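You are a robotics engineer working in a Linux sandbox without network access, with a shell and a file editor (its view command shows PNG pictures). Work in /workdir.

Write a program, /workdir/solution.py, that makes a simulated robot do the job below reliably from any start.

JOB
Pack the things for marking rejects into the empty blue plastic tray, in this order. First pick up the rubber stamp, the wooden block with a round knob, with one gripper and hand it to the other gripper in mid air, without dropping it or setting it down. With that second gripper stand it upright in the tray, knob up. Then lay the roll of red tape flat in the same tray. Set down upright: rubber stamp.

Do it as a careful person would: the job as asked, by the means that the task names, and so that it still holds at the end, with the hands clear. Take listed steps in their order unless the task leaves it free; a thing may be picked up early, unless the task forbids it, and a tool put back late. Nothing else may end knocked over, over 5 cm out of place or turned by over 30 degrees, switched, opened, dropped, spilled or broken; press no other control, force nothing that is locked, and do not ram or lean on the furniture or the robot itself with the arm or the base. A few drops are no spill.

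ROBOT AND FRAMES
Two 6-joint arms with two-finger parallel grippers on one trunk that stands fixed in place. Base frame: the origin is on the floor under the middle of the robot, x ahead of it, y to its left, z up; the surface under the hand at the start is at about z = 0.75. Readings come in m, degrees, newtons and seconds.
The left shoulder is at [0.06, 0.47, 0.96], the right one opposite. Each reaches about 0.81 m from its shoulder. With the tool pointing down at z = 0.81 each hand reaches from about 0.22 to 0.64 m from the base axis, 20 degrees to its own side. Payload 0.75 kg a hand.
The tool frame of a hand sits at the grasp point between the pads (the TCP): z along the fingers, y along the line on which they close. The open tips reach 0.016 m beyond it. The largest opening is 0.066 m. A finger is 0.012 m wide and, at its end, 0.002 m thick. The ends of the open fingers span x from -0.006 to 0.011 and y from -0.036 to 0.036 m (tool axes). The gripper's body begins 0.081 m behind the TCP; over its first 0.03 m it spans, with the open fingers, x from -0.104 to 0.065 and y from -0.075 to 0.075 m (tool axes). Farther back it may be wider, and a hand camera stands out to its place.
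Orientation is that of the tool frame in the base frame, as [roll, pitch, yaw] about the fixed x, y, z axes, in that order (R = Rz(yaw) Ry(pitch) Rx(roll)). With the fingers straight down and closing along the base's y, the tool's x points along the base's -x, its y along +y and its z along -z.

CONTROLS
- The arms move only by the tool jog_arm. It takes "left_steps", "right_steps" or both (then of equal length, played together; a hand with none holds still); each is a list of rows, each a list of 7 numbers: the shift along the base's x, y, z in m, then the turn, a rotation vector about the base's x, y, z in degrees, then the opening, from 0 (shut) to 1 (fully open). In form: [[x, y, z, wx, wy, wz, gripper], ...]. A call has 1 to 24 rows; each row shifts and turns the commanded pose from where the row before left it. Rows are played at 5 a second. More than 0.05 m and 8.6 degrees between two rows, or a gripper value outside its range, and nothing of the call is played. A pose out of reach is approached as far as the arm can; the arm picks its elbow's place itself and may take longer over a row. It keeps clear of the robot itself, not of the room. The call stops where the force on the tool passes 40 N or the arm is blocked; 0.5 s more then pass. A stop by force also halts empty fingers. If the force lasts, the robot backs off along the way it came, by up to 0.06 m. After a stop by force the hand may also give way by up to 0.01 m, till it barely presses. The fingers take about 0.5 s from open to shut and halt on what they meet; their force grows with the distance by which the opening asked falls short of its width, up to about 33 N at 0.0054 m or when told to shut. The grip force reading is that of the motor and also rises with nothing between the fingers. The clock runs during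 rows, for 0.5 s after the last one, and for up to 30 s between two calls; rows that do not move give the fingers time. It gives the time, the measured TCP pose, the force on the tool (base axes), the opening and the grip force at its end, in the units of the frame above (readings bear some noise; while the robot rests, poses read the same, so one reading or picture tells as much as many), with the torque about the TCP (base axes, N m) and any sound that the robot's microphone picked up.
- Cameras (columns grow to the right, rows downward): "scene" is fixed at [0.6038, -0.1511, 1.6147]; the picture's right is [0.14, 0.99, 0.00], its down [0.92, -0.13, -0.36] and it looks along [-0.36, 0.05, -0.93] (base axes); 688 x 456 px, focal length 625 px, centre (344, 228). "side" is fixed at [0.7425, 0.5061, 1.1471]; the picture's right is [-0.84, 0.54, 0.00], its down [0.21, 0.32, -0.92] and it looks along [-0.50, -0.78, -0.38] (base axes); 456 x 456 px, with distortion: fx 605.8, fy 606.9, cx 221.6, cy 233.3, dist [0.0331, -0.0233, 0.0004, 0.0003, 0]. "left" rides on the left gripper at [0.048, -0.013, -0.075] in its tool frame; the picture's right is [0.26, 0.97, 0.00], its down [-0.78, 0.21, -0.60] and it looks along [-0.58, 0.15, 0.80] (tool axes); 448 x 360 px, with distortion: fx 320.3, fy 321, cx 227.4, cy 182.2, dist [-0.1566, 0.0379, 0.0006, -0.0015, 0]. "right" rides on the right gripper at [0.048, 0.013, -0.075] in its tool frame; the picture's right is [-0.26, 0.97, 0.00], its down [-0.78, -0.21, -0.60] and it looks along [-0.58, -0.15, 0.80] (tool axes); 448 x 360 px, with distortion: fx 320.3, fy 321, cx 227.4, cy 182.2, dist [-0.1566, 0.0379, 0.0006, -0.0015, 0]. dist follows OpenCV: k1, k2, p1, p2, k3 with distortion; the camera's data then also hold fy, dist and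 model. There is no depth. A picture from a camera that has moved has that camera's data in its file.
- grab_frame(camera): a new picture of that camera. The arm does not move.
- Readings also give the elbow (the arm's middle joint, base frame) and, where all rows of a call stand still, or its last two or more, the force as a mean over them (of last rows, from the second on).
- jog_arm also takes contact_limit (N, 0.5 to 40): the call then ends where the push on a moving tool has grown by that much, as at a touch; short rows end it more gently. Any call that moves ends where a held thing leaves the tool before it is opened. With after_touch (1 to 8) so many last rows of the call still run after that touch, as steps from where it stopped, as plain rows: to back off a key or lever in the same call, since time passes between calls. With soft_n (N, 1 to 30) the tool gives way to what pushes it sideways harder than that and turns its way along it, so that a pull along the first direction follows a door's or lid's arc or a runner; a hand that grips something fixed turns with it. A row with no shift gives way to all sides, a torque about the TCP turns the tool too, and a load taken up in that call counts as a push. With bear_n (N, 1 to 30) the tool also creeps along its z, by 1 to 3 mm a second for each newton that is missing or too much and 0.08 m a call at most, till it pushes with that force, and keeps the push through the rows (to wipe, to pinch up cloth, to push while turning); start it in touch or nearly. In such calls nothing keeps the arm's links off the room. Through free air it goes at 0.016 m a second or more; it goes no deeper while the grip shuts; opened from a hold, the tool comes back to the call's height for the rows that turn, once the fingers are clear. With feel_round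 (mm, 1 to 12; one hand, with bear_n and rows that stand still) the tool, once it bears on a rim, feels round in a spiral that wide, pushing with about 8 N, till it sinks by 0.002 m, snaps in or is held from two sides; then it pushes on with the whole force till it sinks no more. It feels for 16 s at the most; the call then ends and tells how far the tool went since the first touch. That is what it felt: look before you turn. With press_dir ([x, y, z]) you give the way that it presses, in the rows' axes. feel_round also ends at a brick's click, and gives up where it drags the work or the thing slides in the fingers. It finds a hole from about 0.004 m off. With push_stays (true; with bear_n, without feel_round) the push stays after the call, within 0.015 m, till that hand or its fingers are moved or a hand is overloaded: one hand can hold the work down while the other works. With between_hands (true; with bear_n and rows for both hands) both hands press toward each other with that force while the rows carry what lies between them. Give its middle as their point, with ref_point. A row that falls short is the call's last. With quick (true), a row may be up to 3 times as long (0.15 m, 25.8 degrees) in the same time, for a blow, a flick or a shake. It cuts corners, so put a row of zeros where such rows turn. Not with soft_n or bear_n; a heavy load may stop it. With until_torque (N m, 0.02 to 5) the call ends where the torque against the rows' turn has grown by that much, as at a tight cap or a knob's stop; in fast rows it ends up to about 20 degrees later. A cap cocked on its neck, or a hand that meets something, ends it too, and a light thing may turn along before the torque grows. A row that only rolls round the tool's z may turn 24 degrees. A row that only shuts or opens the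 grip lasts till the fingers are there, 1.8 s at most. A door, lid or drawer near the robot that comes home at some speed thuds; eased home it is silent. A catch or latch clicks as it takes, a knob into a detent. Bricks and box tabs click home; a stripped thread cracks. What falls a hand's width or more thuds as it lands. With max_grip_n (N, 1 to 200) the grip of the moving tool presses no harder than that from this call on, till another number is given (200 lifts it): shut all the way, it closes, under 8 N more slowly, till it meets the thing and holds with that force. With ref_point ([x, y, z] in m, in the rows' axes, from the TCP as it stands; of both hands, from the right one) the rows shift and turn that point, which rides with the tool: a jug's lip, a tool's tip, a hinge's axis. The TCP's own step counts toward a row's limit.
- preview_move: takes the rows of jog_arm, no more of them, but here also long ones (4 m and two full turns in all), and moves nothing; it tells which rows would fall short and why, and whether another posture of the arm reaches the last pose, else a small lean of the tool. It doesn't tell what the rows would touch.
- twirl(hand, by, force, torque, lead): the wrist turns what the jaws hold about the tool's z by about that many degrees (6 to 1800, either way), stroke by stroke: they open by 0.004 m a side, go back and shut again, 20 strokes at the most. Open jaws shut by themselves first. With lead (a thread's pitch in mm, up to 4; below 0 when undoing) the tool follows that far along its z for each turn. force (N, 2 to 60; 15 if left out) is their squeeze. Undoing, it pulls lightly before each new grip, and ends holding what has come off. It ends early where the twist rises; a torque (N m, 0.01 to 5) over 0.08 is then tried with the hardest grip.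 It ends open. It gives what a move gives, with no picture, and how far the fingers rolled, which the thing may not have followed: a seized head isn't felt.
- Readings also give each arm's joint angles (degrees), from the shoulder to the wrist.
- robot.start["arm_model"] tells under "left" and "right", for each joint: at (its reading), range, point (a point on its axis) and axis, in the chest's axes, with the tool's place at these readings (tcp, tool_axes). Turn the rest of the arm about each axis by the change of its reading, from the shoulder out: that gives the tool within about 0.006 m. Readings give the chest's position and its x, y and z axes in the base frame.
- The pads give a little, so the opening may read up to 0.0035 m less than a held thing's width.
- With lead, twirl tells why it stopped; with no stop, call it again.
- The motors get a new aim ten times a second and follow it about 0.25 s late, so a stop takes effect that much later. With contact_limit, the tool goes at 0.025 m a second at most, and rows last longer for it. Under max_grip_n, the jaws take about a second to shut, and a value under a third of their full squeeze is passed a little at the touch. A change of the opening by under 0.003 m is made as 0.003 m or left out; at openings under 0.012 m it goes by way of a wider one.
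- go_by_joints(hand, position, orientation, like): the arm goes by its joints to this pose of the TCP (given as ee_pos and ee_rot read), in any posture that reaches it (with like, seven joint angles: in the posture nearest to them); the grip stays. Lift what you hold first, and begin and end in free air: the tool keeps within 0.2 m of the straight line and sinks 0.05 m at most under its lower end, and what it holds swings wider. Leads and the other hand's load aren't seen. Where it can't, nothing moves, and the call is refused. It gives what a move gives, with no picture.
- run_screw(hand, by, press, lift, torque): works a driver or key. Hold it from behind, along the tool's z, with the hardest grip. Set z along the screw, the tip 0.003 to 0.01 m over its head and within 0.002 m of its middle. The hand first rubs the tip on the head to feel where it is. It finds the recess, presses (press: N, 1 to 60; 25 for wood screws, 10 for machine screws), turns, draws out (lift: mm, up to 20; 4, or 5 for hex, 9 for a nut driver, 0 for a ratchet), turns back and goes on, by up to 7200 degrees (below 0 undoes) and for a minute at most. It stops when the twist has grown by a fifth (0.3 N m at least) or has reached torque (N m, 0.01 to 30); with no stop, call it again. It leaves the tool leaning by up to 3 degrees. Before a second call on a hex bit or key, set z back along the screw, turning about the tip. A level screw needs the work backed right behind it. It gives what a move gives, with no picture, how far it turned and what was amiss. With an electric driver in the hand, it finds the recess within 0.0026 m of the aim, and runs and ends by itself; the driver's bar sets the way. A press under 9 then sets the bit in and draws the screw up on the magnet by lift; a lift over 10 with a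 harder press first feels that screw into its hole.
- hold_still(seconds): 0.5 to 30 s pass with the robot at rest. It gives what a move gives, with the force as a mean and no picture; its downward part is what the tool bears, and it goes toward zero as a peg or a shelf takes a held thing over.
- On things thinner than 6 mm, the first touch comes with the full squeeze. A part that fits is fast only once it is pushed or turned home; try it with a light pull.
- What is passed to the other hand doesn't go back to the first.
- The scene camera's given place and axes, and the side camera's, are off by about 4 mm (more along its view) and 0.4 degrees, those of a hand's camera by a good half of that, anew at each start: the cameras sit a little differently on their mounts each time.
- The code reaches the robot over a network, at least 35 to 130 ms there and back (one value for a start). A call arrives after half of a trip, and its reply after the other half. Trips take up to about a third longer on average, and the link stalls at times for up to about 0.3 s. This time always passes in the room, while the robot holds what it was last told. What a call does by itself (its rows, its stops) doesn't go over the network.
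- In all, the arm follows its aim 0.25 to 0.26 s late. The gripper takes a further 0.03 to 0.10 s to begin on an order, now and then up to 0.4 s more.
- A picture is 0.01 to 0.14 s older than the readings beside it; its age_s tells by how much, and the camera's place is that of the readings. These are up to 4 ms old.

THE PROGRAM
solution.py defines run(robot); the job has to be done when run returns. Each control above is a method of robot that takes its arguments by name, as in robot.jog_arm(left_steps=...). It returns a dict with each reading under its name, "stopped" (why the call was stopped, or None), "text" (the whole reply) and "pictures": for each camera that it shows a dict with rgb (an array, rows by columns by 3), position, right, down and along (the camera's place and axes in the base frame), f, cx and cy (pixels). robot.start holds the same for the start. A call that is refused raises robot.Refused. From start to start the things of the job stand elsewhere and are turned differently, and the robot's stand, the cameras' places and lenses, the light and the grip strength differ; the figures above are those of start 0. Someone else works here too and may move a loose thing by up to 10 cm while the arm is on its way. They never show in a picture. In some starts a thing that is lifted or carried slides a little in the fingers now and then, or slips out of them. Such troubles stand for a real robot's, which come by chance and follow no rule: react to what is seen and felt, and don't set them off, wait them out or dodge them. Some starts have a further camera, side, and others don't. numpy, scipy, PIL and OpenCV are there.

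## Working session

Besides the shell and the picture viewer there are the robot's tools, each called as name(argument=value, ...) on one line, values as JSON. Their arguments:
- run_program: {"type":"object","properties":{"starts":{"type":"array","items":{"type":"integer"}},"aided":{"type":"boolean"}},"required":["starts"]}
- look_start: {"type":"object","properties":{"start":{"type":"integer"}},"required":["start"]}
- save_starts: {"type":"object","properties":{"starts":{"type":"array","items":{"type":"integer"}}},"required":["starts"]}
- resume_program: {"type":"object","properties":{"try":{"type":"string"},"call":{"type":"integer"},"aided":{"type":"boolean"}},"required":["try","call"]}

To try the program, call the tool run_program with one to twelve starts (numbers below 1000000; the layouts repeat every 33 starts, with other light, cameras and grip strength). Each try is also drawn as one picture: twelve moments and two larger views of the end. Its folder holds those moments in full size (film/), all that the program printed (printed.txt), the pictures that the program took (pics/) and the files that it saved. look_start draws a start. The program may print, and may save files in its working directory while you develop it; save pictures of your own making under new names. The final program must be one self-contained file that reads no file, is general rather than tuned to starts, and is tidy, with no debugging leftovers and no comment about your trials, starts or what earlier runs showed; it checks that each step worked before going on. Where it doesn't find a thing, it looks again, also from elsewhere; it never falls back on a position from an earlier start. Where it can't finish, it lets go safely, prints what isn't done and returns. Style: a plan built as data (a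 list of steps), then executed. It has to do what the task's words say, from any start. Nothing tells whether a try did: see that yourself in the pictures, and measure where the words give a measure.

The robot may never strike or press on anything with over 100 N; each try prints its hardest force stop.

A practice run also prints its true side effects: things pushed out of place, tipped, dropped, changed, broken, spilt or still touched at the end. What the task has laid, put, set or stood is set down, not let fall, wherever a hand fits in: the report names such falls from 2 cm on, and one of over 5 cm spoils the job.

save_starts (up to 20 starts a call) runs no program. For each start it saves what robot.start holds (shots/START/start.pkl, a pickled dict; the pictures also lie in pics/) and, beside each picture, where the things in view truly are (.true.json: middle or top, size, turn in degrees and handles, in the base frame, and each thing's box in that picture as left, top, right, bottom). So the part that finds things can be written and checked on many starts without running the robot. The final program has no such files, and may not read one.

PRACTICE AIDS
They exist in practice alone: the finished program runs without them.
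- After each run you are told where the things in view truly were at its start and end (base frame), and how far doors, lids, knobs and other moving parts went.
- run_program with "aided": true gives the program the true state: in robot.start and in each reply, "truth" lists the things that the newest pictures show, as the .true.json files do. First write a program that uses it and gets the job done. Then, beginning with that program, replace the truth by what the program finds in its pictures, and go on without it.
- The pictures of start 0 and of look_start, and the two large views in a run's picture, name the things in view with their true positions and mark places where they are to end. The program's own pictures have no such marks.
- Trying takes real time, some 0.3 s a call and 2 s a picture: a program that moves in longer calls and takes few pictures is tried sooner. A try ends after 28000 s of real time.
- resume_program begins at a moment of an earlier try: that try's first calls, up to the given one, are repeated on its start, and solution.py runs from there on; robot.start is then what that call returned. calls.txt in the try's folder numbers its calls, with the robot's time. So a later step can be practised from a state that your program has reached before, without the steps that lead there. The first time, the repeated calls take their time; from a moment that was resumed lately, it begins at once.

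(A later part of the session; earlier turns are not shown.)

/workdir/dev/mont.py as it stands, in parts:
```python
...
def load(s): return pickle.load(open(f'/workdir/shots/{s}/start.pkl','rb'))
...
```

View /workdir/dev/m0.png

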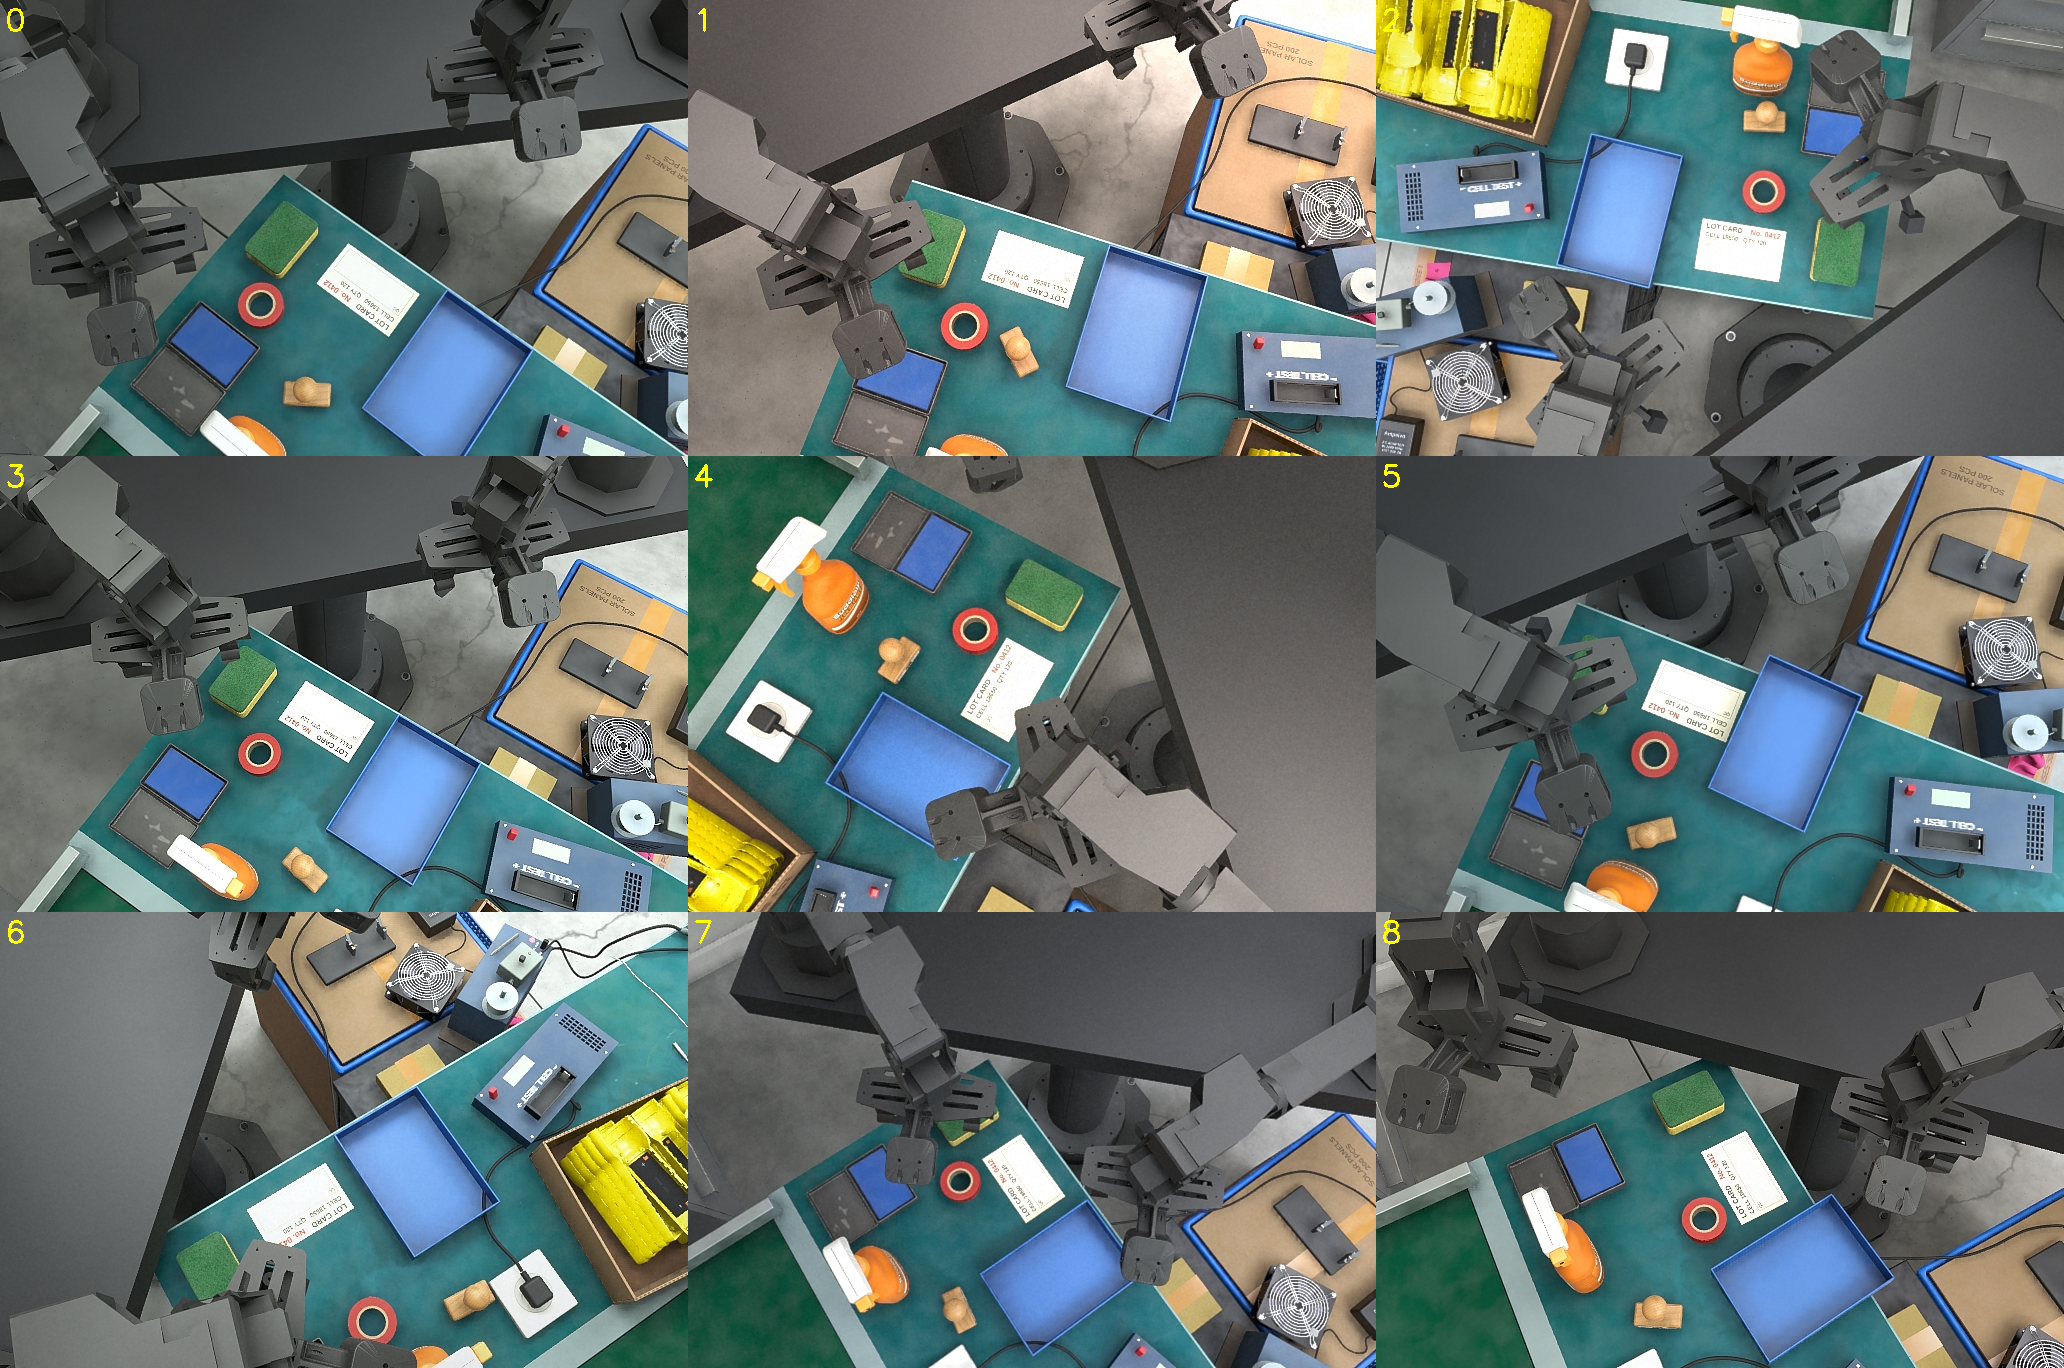

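View /workdir/dev/m9.png

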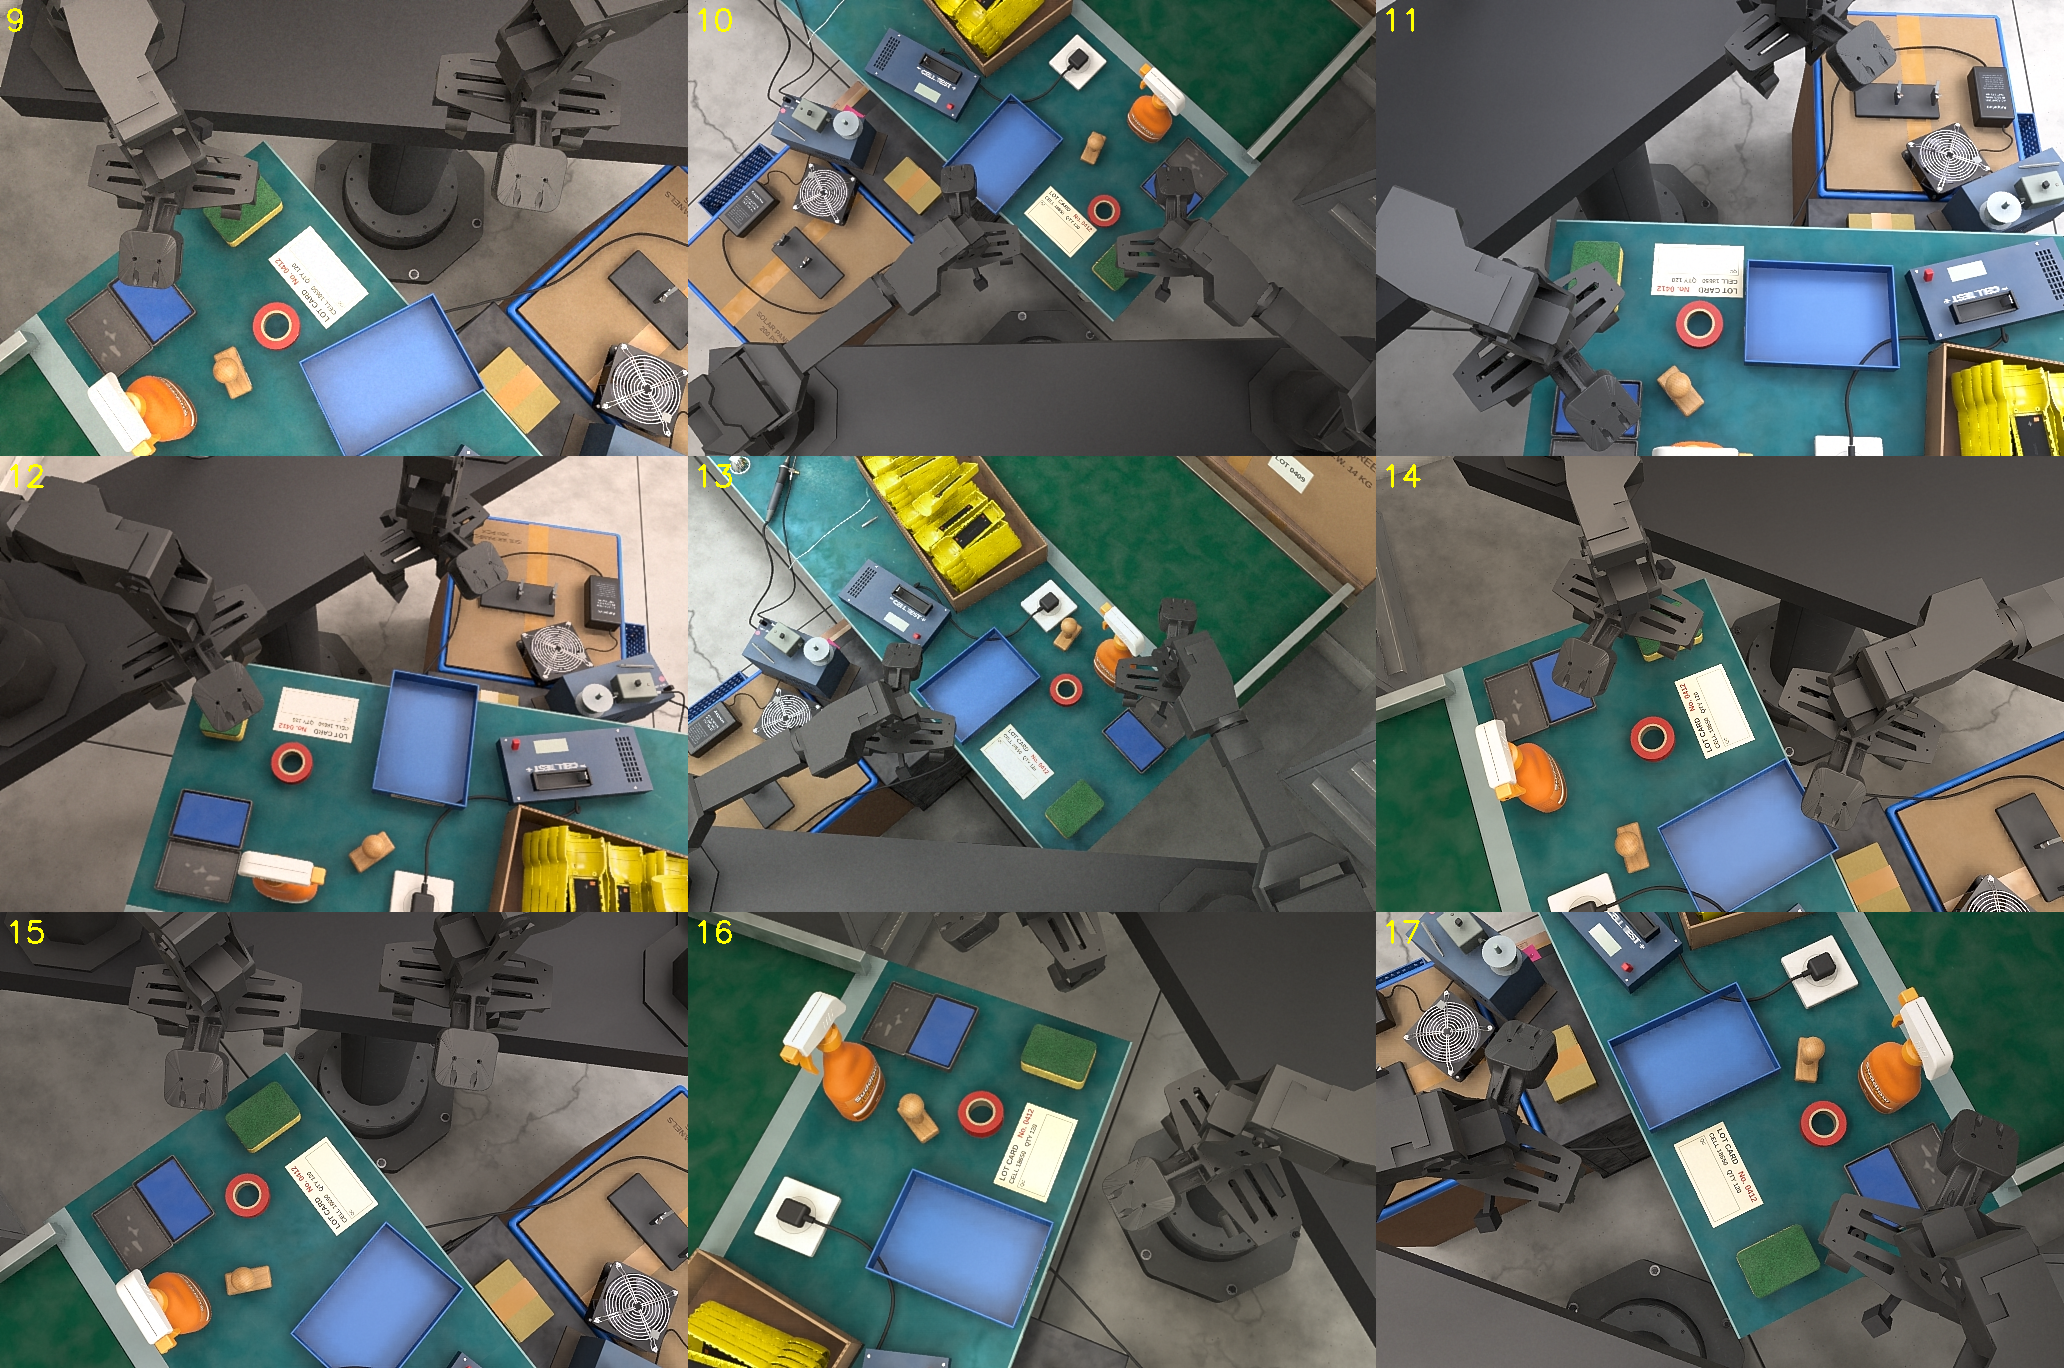

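View /workdir/dev/m18.png

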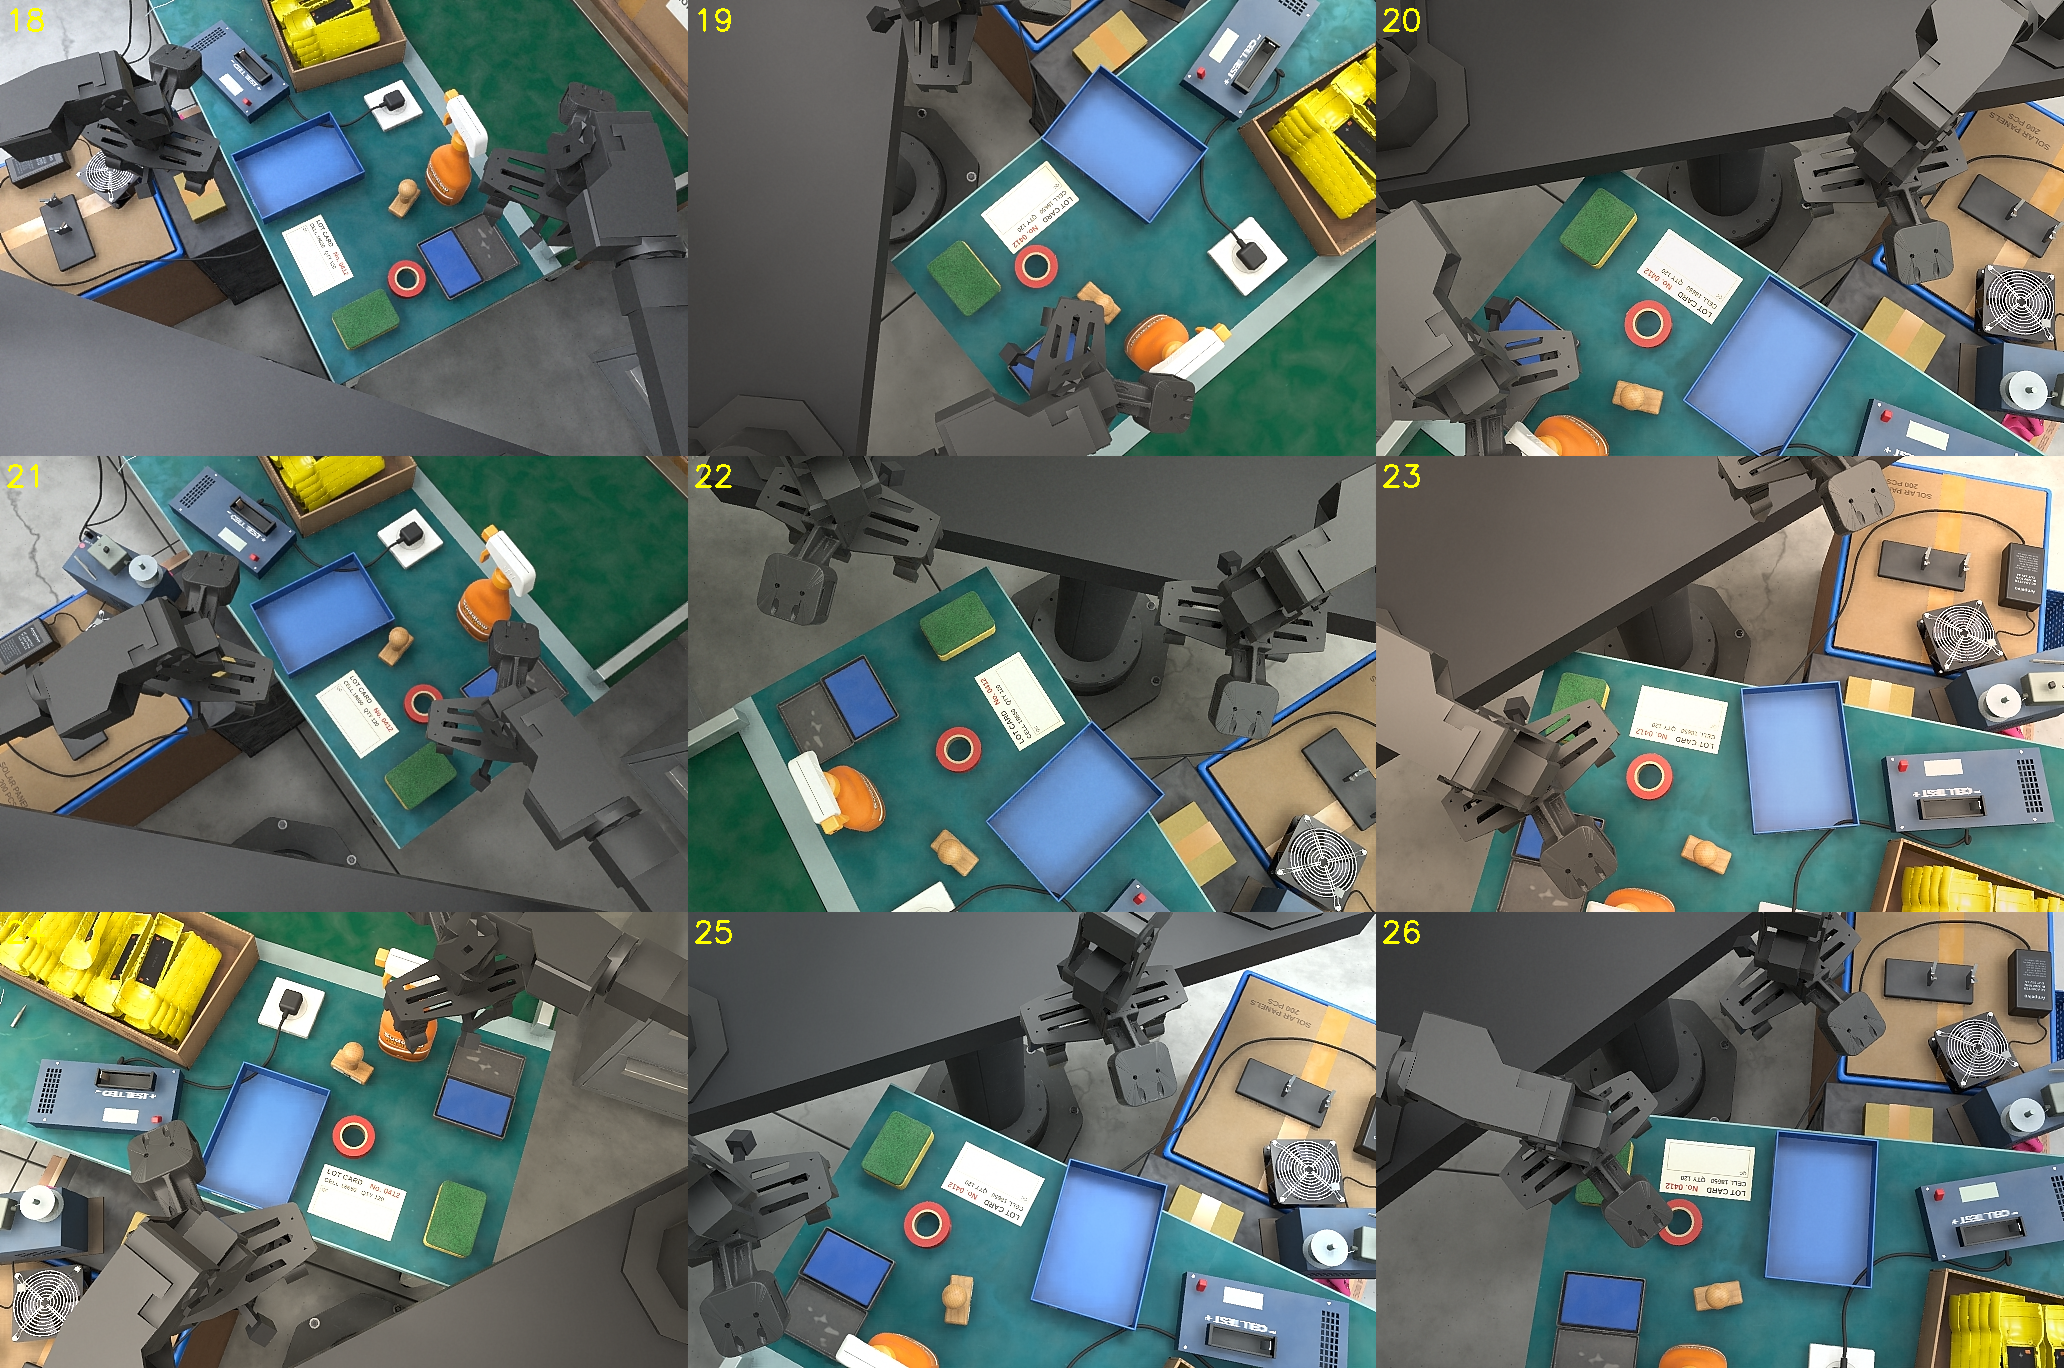

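View /workdir/dev/m27.png

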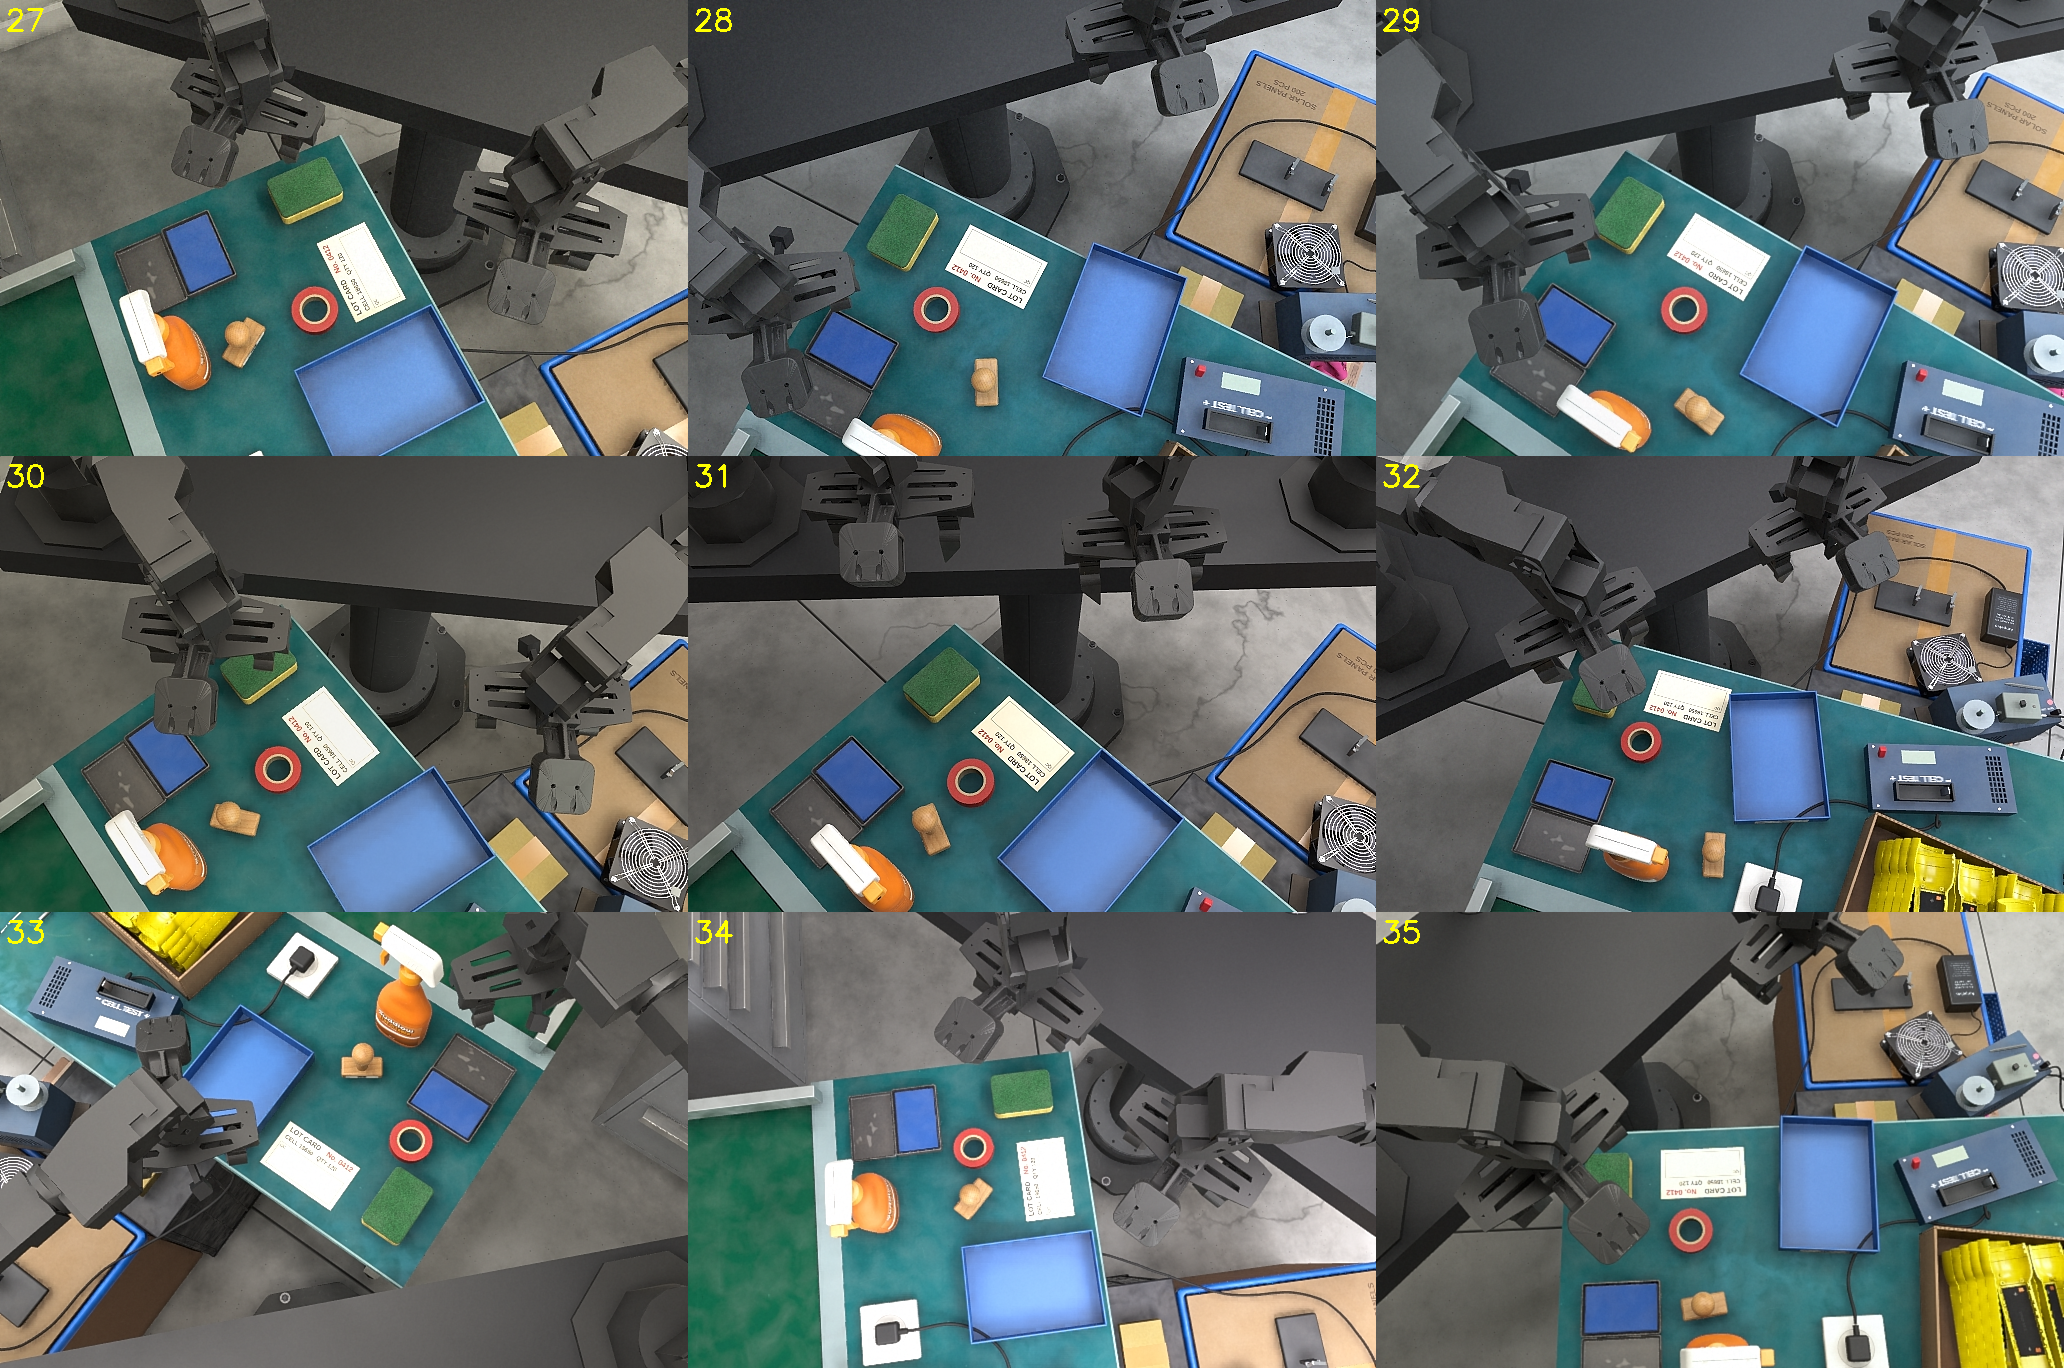

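```bash
cd /workdir; cat > dev/tab.py <<'E'
import pickle,json,numpy as np,glob
for s in range(40):
    d=pickle.load(open(f'shots/{s}/start.pkl','rb'))
    T={}
    for f in glob.glob(f'shots/{s}/pics/*.true.json'):
        for t in json.load(open(f))['things']: T[t['name']]=t
    def g(n):
        t=T.get(n)
        if not t: return '-'
        return '%.3f %.3f %4.0f'%(t['centre'][0],t['centre'][1],t.get('yaw',0))
    st=np.array(T['rubber stamp']['centre'][:2]); sp=np.array(T['flux cleaner spray']['centre'][:2]);tp=np.array(T['insulating tape']['centre'][:2])
    print(s,'st',g('rubber stamp'),'|tray',g('finished goods tray'),'|tape',g('insulating tape'),'|spray',g('flux cleaner spray'),'|d %.3f %.3f'%(np.linalg.norm(st-sp),np.linalg.norm(tp-sp)),'z',T['rubber stamp']['foot_top_z'],'side' in d['pictures'])
    if s<33: S=globals().setdefault('S',set()); S|={(n,tuple(t.get('size',[]))) for n,t in T.items()}
for x in sorted(S): print(x)
for s in range(40):
    d=pickle.load(open(f'shots/{s}/start.pkl','rb'))
    p=d['pictures']['scene']
    print(s,d['left_ee_pos'],d['right_ee_pos'],np.round(d['left_ee_rot'][2]),np.round(d['right_ee_rot'][2]),np.round(p['position'],2),p['f'],'dist' in p,p['rgb'].shape[:2],d['pictures']['left']['f'],d['pictures']['left']['rgb'].shape[:2],d['chest position'][2])
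E
python3 dev/tab.py
```

```text
0 st 0.509 -0.181 -101 |tray 0.517 0.007 -135 |tape 0.381 -0.230  -47 |spray 0.573 -0.247 -135 |d 0.092 0.193 z [0.75, 0.828] True
1 st 0.506 -0.111    0 |tray 0.552 0.042 -135 |tape 0.443 -0.161 -138 |spray 0.608 -0.212 -135 |d 0.144 0.173 z [0.75, 0.828] True
2 st 0.510 -0.220   52 |tray 0.525 0.032   40 |tape 0.424 -0.155 -135 |spray 0.573 -0.247 -135 |d 0.069 0.175 z [0.75, 0.828] True
3 st 0.583 -0.152   37 |tray 0.517 0.007 -135 |tape 0.409 -0.185  -66 |spray 0.573 -0.247 -135 |d 0.096 0.175 z [0.75, 0.828] True
4 st 0.509 -0.226 -138 |tray 0.517 -0.064 -135 |tape 0.397 -0.238 -120 |spray 0.573 -0.318 -135 |d 0.112 0.193 z [0.75, 0.828] True
5 st 0.519 -0.199   81 |tray 0.479 0.014 -138 |tape 0.424 -0.156 -135 |spray 0.573 -0.247 -135 |d 0.072 0.175 z [0.75, 0.828] True
6 st 0.584 -0.184   38 |tray 0.482 -0.028 -135 |tape 0.467 -0.239 -163 |spray 0.537 -0.283 -135 |d 0.110 0.083 z [0.75, 0.828] True
7 st 0.594 -0.134 -143 |tray 0.517 0.007 -135 |tape 0.402 -0.175  -70 |spray 0.573 -0.247 -135 |d 0.115 0.186 z [0.75, 0.828] True
8 st 0.566 -0.164  105 |tray 0.460 0.002 -130 |tape 0.424 -0.146  117 |spray 0.537 -0.283 -135 |d 0.122 0.178 z [0.75, 0.828] True
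9 st 0.515 -0.247 -150 |tray 0.502 -0.040   32 |tape 0.450 -0.196  165 |spray 0.573 -0.318 -135 |d 0.092 0.173 z [0.75, 0.828] True
10 st 0.555 -0.111  -25 |tray 0.545 0.068 -133 |tape 0.428 -0.128 -135 |spray 0.608 -0.212 -135 |d 0.114 0.199 z [0.75, 0.828] True
11 st 0.484 -0.208  177 |tray 0.537 -0.004  -46 |tape 0.436 -0.131 -132 |spray 0.573 -0.247 -135 |d 0.097 0.180 z [0.75, 0.828] True
12 st 0.566 -0.168  -92 |tray 0.476 0.004   44 |tape 0.389 -0.191 -135 |spray 0.537 -0.283 -135 |d 0.119 0.174 z [0.75, 0.828] True
13 st 0.599 -0.197  -32 |tray 0.482 -0.028 -135 |tape 0.484 -0.199 -136 |spray 0.537 -0.283 -135 |d 0.106 0.099 z [0.75, 0.828] True
14 st 0.598 -0.102   41 |tray 0.529 0.036   51 |tape 0.451 -0.140    3 |spray 0.573 -0.247 -135 |d 0.147 0.162 z [0.75, 0.828] True
15 st 0.561 -0.138  -71 |tray 0.577 0.045 -123 |tape 0.443 -0.159 -137 |spray 0.608 -0.212 -135 |d 0.088 0.173 z [0.75, 0.828] True
16 st 0.578 -0.182  -77 |tray 0.588 0.007 -135 |tape 0.495 -0.156 -135 |spray 0.643 -0.247 -135 |d 0.092 0.174 z [0.75, 0.828] True
17 st 0.602 -0.109   12 |tray 0.552 0.042 -135 |tape 0.522 -0.157    8 |spray 0.608 -0.212 -135 |d 0.103 0.102 z [0.75, 0.828] True
18 st 0.514 -0.194  -17 |tray 0.517 0.007 -135 |tape 0.376 -0.236   46 |spray 0.573 -0.247 -135 |d 0.079 0.197 z [0.75, 0.828] True
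19 st 0.487 -0.209  -37 |tray 0.503 0.025 -123 |tape 0.392 -0.164  128 |spray 0.573 -0.247 -135 |d 0.094 0.199 z [0.75, 0.828] True
20 st 0.489 -0.206   66 |tray 0.482 -0.028 -135 |tape 0.397 -0.178  -33 |spray 0.537 -0.283 -135 |d 0.091 0.175 z [0.75, 0.828] True
21 st 0.529 -0.160  -29 |tray 0.565 -0.029   39 |tape 0.441 -0.217 -114 |spray 0.608 -0.283 -135 |d 0.146 0.180 z [0.75, 0.828] True
22 st 0.602 -0.111 -116 |tray 0.509 0.033   57 |tape 0.467 -0.141   32 |spray 0.573 -0.247 -135 |d 0.139 0.150 z [0.75, 0.828] True
23 st 0.518 -0.182 -146 |tray 0.477 -0.007   61 |tape 0.389 -0.191 -135 |spray 0.537 -0.283 -135 |d 0.103 0.174 z [0.75, 0.828] True
24 st 0.530 -0.197 -147 |tray 0.482 -0.028 -135 |tape 0.427 -0.150   63 |spray 0.537 -0.283 -135 |d 0.086 0.173 z [0.75, 0.828] True
25 st 0.515 -0.169  155 |tray 0.505 0.034 -125 |tape 0.406 -0.181 -105 |spray 0.573 -0.247 -135 |d 0.097 0.180 z [0.75, 0.828] True
26 st 0.553 -0.211   61 |tray 0.552 -0.028 -135 |tape 0.445 -0.190  136 |spray 0.608 -0.283 -135 |d 0.091 0.188 z [0.75, 0.828] True
27 st 0.559 -0.155  169 |tray 0.552 0.042 -135 |tape 0.487 -0.081  -53 |spray 0.608 -0.212 -135 |d 0.075 0.178 z [0.75, 0.828] True
28 st 0.562 -0.103  -16 |tray 0.548 0.088   51 |tape 0.447 -0.140  -33 |spray 0.608 -0.212 -135 |d 0.118 0.176 z [0.75, 0.828] True
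29 st 0.578 -0.152 -140 |tray 0.517 0.028 -132 |tape 0.443 -0.142   49 |spray 0.573 -0.247 -135 |d 0.095 0.167 z [0.75, 0.828] True
30 st 0.508 -0.190  -97 |tray 0.527 0.032   38 |tape 0.435 -0.142  -51 |spray 0.573 -0.247 -135 |d 0.086 0.173 z [0.75, 0.828] True
31 st 0.531 -0.163   23 |tray 0.552 0.042 -135 |tape 0.470 -0.112  120 |spray 0.608 -0.212 -135 |d 0.091 0.170 z [0.75, 0.828] True
32 st 0.575 -0.192  -32 |tray 0.491 -0.037   64 |tape 0.371 -0.211   71 |spray 0.537 -0.283 -135 |d 0.099 0.181 z [0.75, 0.828] True
33 st 0.509 -0.181 -101 |tray 0.517 0.007 -135 |tape 0.381 -0.230  -47 |spray 0.573 -0.247 -135 |d 0.092 0.193 z [0.75, 0.828] True
34 st 0.506 -0.111    0 |tray 0.552 0.042 -135 |tape 0.443 -0.161 -138 |spray 0.608 -0.212 -135 |d 0.144 0.173 z [0.75, 0.828] True
35 st 0.510 -0.220   52 |tray 0.525 0.032   40 |tape 0.424 -0.155 -135 |spray 0.573 -0.247 -135 |d 0.069 0.175 z [0.75, 0.828] True
36 st 0.583 -0.152   37 |tray 0.517 0.007 -135 |tape 0.409 -0.185  -66 |spray 0.573 -0.247 -135 |d 0.096 0.175 z [0.75, 0.828] True
37 st 0.509 -0.226 -138 |tray 0.517 -0.064 -135 |tape 0.397 -0.238 -120 |spray 0.573 -0.318 -135 |d 0.112 0.193 z [0.75, 0.828] True
38 st 0.519 -0.199   81 |tray 0.479 0.014 -138 |tape 0.424 -0.155 -135 |spray 0.573 -0.247 -135 |d 0.072 0.175 z [0.75, 0.828] True
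39 st 0.584 -0.184   39 |tray 0.482 -0.028 -135 |tape 0.467 -0.239 -163 |spray 0.537 -0.283 -135 |d 0.110 0.083 z [0.75, 0.828] True
('battery tester', (0.21, 0.1, 0.046))
('battery tester cord', ())
('battery tester plug', (0.03, 0.047, 0.041))
('battery tester spring contact', ())
('battery tester switch', ())
('finished goods tray', (0.14, 0.2, 0.03))
('flux cleaner spray', (0.099, 0.052, 0.225))
('flux cleaner spray trigger', ())
('ink pad', (0.11, 0.144, 0.016))
('insulating tape', (0.062, 0.062, 0.019))
('lot card', (0.127, 0.076, 0.0))
('rubber stamp', (0.062, 0.032, 0.078))
('scouring sponge', ())
('soldering station plug', (0.03, 0.047, 0.041))
('yellow torch cover', (0.166, 0.054, 0.026))
0 [0.2858, 0.0514, 1.0559] [0.3905, -0.3262, 0.9916] -180.0 -180.0 [ 0.6  -0.15  1.61] 624.8 False (456, 688) 320.3 (360, 448) 0.9599
1 [0.3265, 0.1384, 1.0454] [0.3943, -0.2168, 0.9854] -180.0 -180.0 [ 0.58 -0.12  1.61] 626.4 False (456, 688) 320.3 (360, 448) 0.9601
2 [0.3382, 0.1047, 0.9996] [0.3598, -0.2138, 1.0438] 180.0 -180.0 [ 0.37 -0.04  1.64] 597.5 False (456, 688) 320.3 (360, 448) 0.9599
3 [0.336, 0.1124, 1.0131] [0.3559, -0.2195, 0.998] -180.0 -180.0 [ 0.65 -0.12  1.6 ] 582.7 False (456, 688) 320.3 (360, 448) 0.96
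4 [0.3537, 0.0182, 0.9881] [0.3364, -0.3434, 1.0015] 180.0 -180.0 [0.39 0.03 1.61] 626.4 False (456, 688) 320.3 (360, 448) 0.9601
5 [0.2869, 0.0447, 1.0402] [0.3714, -0.1924, 1.0292] 180.0 -180.0 [ 0.51 -0.09  1.62] 626.4 False (456, 688) 320.3 (360, 448) 0.9599
6 [0.2813, 0.0723, 1.0638] [0.3743, -0.2964, 1.0462] 180.0 -180.0 [ 0.44 -0.28  1.61] 625.9 False (456, 688) 320.3 (360, 448) 0.96
7 [0.4121, 0.0712, 0.9577] [0.3715, -0.1912, 0.965] 180.0 180.0 [ 0.58 -0.03  1.62] 551.5 False (456, 688) 320.3 (360, 448) 0.9598
8 [0.3501, 0.0526, 0.9611] [0.4309, -0.3291, 1.0613] 180.0 -180.0 [ 0.68 -0.04  1.61] 626.4 False (456, 688) 320.3 (360, 448) 0.9599
9 [0.288, 0.0377, 1.0495] [0.3528, -0.2745, 0.9749] 180.0 -180.0 [ 0.55 -0.1   1.61] 626.4 False (456, 688) 320.3 (360, 448) 0.9599
10 [0.337, 0.1081, 1.0079] [0.3108, -0.1701, 1.0544] -180.0 -180.0 [0.25 0.01 1.99] 626.4 False (456, 688) 320.3 (360, 448) 0.96
11 [0.3402, 0.0994, 1.0102] [0.4023, -0.2738, 0.9718] 180.0 -180.0 [ 0.6  -0.25  1.59] 626.4 False (456, 688) 320.3 (360, 448) 0.96
12 [0.3478, 0.0649, 0.9883] [0.3417, -0.2414, 1.0455] 180.0 180.0 [ 0.62 -0.26  1.58] 544.6 False (456, 688) 320.3 (360, 448) 0.9598
13 [0.2887, 0.0278, 1.0414] [0.3864, -0.3274, 1.0332] 180.0 -180.0 [ 0.12 -0.16  1.93] 626.4 False (456, 688) 320.3 (360, 448) 0.96
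14 [0.4076, 0.0933, 0.9635] [0.3858, -0.1609, 0.9689] -180.0 -180.0 [0.61 0.04 1.61] 610.5 False (456, 688) 320.3 (360, 448) 0.9598
15 [0.2822, 0.0677, 1.0607] [0.3204, -0.1509, 1.0496] -180.0 -180.0 [ 0.57 -0.01  1.65] 618.0 False (456, 688) 320.3 (360, 448) 0.9602
16 [0.3433, 0.0879, 0.9808] [0.3753, -0.1843, 1.0068] 180.0 -180.0 [0.56 0.19 1.57] 622.7 False (456, 688) 320.3 (360, 448) 0.9599
17 [0.3283, 0.1339, 0.9886] [0.3555, -0.2201, 1.0506] -180.0 -180.0 [ 0.32 -0.08  1.61] 626.4 False (456, 688) 320.3 (360, 448) 0.9599
18 [0.3425, 0.0892, 1.0117] [0.4005, -0.3418, 1.0466] 180.0 -180.0 [ 0.14 -0.2   1.6 ] 519.4 False (456, 688) 320.3 (360, 448) 0.9601
19 [0.2834, 0.0615, 1.0458] [0.4216, -0.2603, 0.9879] -180.0 -180.0 [ 0.38 -0.16  1.64] 609.7 False (456, 688) 320.3 (360, 448) 0.9601
20 [0.3449, 0.0781, 0.9939] [0.4539, -0.295, 0.9801] 180.0 -180.0 [ 0.52 -0.1   1.61] 626.4 False (456, 688) 320.3 (360, 448) 0.96
21 [0.3505, 0.0499, 1.016] [0.3578, -0.2758, 0.9616] 180.0 -180.0 [ 0.23 -0.12  1.61] 540.6 False (456, 688) 320.3 (360, 448) 0.96
22 [0.3331, 0.119, 1.001] [0.3534, -0.2242, 1.0678] 180.0 180.0 [ 0.6  -0.01  1.62] 619.3 False (456, 688) 320.3 (360, 448) 0.9601
23 [0.2778, 0.0838, 1.0601] [0.3863, -0.2608, 1.003] 180.0 -180.0 [ 0.54 -0.18  1.61] 620.6 False (456, 688) 320.3 (360, 448) 0.96
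24 [0.2861, 0.0498, 1.0561] [0.4406, -0.263, 0.9926] 180.0 -180.0 [ 0.22 -0.03  1.58] 580.5 False (456, 688) 320.3 (360, 448) 0.9601
25 [0.3479, 0.0652, 1.0197] [0.4261, -0.2814, 1.0428] -180.0 -180.0 [ 0.61 -0.1   1.62] 626.4 False (456, 688) 320.3 (360, 448) 0.9601
26 [0.3509, 0.0453, 0.9621] [0.3609, -0.2114, 0.9762] 180.0 -180.0 [ 0.55 -0.2   1.61] 626.4 False (456, 688) 320.3 (360, 448) 0.9603
27 [0.3993, 0.1236, 0.9717] [0.3768, -0.1802, 0.9703] -180.0 -180.0 [0.68 0.03 1.58] 626.4 False (456, 688) 320.3 (360, 448) 0.96
28 [0.3177, 0.1569, 1.0376] [0.4398, -0.2535, 0.9648] 180.0 -180.0 [ 0.62 -0.06  1.63] 626.4 False (456, 688) 320.3 (360, 448) 0.9601
29 [0.3336, 0.1192, 1.0108] [0.4202, -0.2716, 1.0069] -180.0 180.0 [ 0.63 -0.13  1.6 ] 620.0 False (456, 688) 320.3 (360, 448) 0.9599
30 [0.3956, 0.1348, 0.9603] [0.3747, -0.1865, 0.9944] -180.0 -180.0 [ 0.61 -0.03  1.61] 626.4 False (456, 688) 320.3 (360, 448) 0.96
31 [0.344, 0.0843, 1.0145] [0.3198, -0.1527, 1.0508] -180.0 -180.0 [ 0.73 -0.04  1.57] 626.4 False (456, 688) 320.3 (360, 448) 0.9601
32 [0.3498, 0.0565, 1.0305] [0.3563, -0.2196, 1.0463] 180.0 180.0 [ 0.66 -0.22  1.61] 562.5 False (456, 688) 320.3 (360, 448) 0.9601
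33 [0.3516, 0.0404, 0.9733] [0.4392, -0.3234, 1.0376] 180.0 -180.0 [ 0.17 -0.09  1.62] 608.5 False (456, 688) 320.3 (360, 448) 0.96
34 [0.345, 0.0796, 1.0129] [0.3221, -0.1469, 1.0411] -180.0 -180.0 [0.54 0.02 1.63] 550.7 False (456, 688) 320.3 (360, 448) 0.96
35 [0.3411, 0.0955, 1.0357] [0.354, -0.2238, 1.0653] 180.0 180.0 [ 0.55 -0.24  1.61] 581.8 False (456, 688) 320.3 (360, 448) 0.9599
36 [0.3405, 0.0969, 1.0271] [0.3772, -0.2473, 1.0184] 180.0 -180.0 [0.47 0.02 1.63] 626.4 False (456, 688) 320.3 (360, 448) 0.9601
37 [0.2858, 0.0519, 1.0513] [0.3554, -0.2868, 0.9654] -180.0 -180.0 [ 0.51 -0.13  1.61] 626.4 False (456, 688) 320.3 (360, 448) 0.9598
38 [0.3416, 0.0945, 1.0032] [0.3672, -0.2007, 1.0473] 180.0 -180.0 [ 0.64 -0.1   1.58] 626.4 False (456, 688) 320.3 (360, 448) 0.9601
39 [0.2864, 0.0481, 1.0422] [0.3545, -0.2225, 1.0644] 180.0 180.0 [0.5  0.14 1.58] 626.4 False (456, 688) 320.3 (360, 448) 0.96
```

```bash
cd /workdir; cat > dev/mont2.py <<'E'
import pickle,cv2,numpy as np,sys,json
def load(s): return pickle.load(open(f'/workdir/shots/{s}/start.pkl','rb'))
ims=[]
for s in range(24):
    d=load(s); 
    T=json.load(open(f'shots/{s}/pics/000_side.true.json'))['things']
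    t=[t for t in T if t['name']=='rubber stamp' and 'box' in t]
    im=d['pictures']['side']['rgb'][:,:,::-1]
    print(s,np.round(d['pictures']['side']['position'],2),im.shape,t[0]['box'] if t else None)
    if not t: continue
    b=t[0]['box']; c=((b[0]+b[2])/2,(b[1]+b[3])/2)
    ims.append(cv2.resize(cv2.getRectSubPix(np.ascontiguousarray(im),(110,110),c),(330,330),interpolation=cv2.INTER_CUBIC))
ims=ims[:15]
cv2.imwrite('dev/a.png',np.vstack([np.hstack(ims[i:i+5]) for i in range(0,15,5)]))
E
python3 dev/mont2.py
```

```text
0 [0.74 0.51 1.15] (456, 456, 3) [73, 257, 105, 322]
1 [0.93 0.44 1.08] (456, 456, 3) [71, 281, 128, 348]
2 [0.89 0.48 1.05] (456, 456, 3) [53, 268, 84, 334]
3 [ 1.1  -0.06  1.12] (456, 456, 3) [85, 371, 144, 464]
4 [1.04 0.13 1.03] (456, 456, 3) [78, 324, 115, 407]
5 [1.   0.22 1.17] (456, 456, 3) [59, 299, 115, 372]
6 [0.94 0.73 1.31] (456, 456, 3) [90, 273, 122, 321]
7 [-0.13 -0.49  1.18] (456, 456, 3) [339, 263, 367, 323]
8 [ 0.1  -0.71  1.17] (456, 456, 3) [346, 298, 398, 365]
9 [1.02 0.2  1.13] (456, 456, 3) [64, 295, 98, 367]
10 [1.08 0.21 1.15] (456, 456, 3) [70, 315, 130, 392]
11 [1.08 0.23 1.03] (456, 456, 3) [70, 292, 120, 363]
12 [1.29 0.32 1.32] (456, 456, 3) [114, 303, 155, 354]
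13 [ 1.1  -0.01  1.04] (456, 456, 3) [57, 369, 131, 468]
14 [1.05 0.31 1.03] (456, 456, 3) [69, 331, 102, 417]
15 [0.28 0.62 1.21] (456, 456, 3) [130, 230, 153, 284]
16 [1.04 0.25 1.19] (456, 456, 3) [60, 286, 118, 353]
17 [0.72 0.6  1.05] (456, 456, 3) [33, 284, 88, 355]
18 [1.03 0.19 1.13] (456, 456, 3) [72, 300, 130, 375]
19 [1.11 0.03 1.07] (456, 456, 3) [46, 319, 104, 393]
20 [1.36 0.23 1.13] (456, 456, 3) [134, 291, 170, 342]
21 [0.94 0.33 1.19] (456, 456, 3) [91, 277, 147, 336]
22 [0.78 0.57 1.05] (456, 456, 3) [45, 289, 81, 363]
23 [1.05 0.04 1.17] (456, 456, 3) [74, 340, 116, 422]
```

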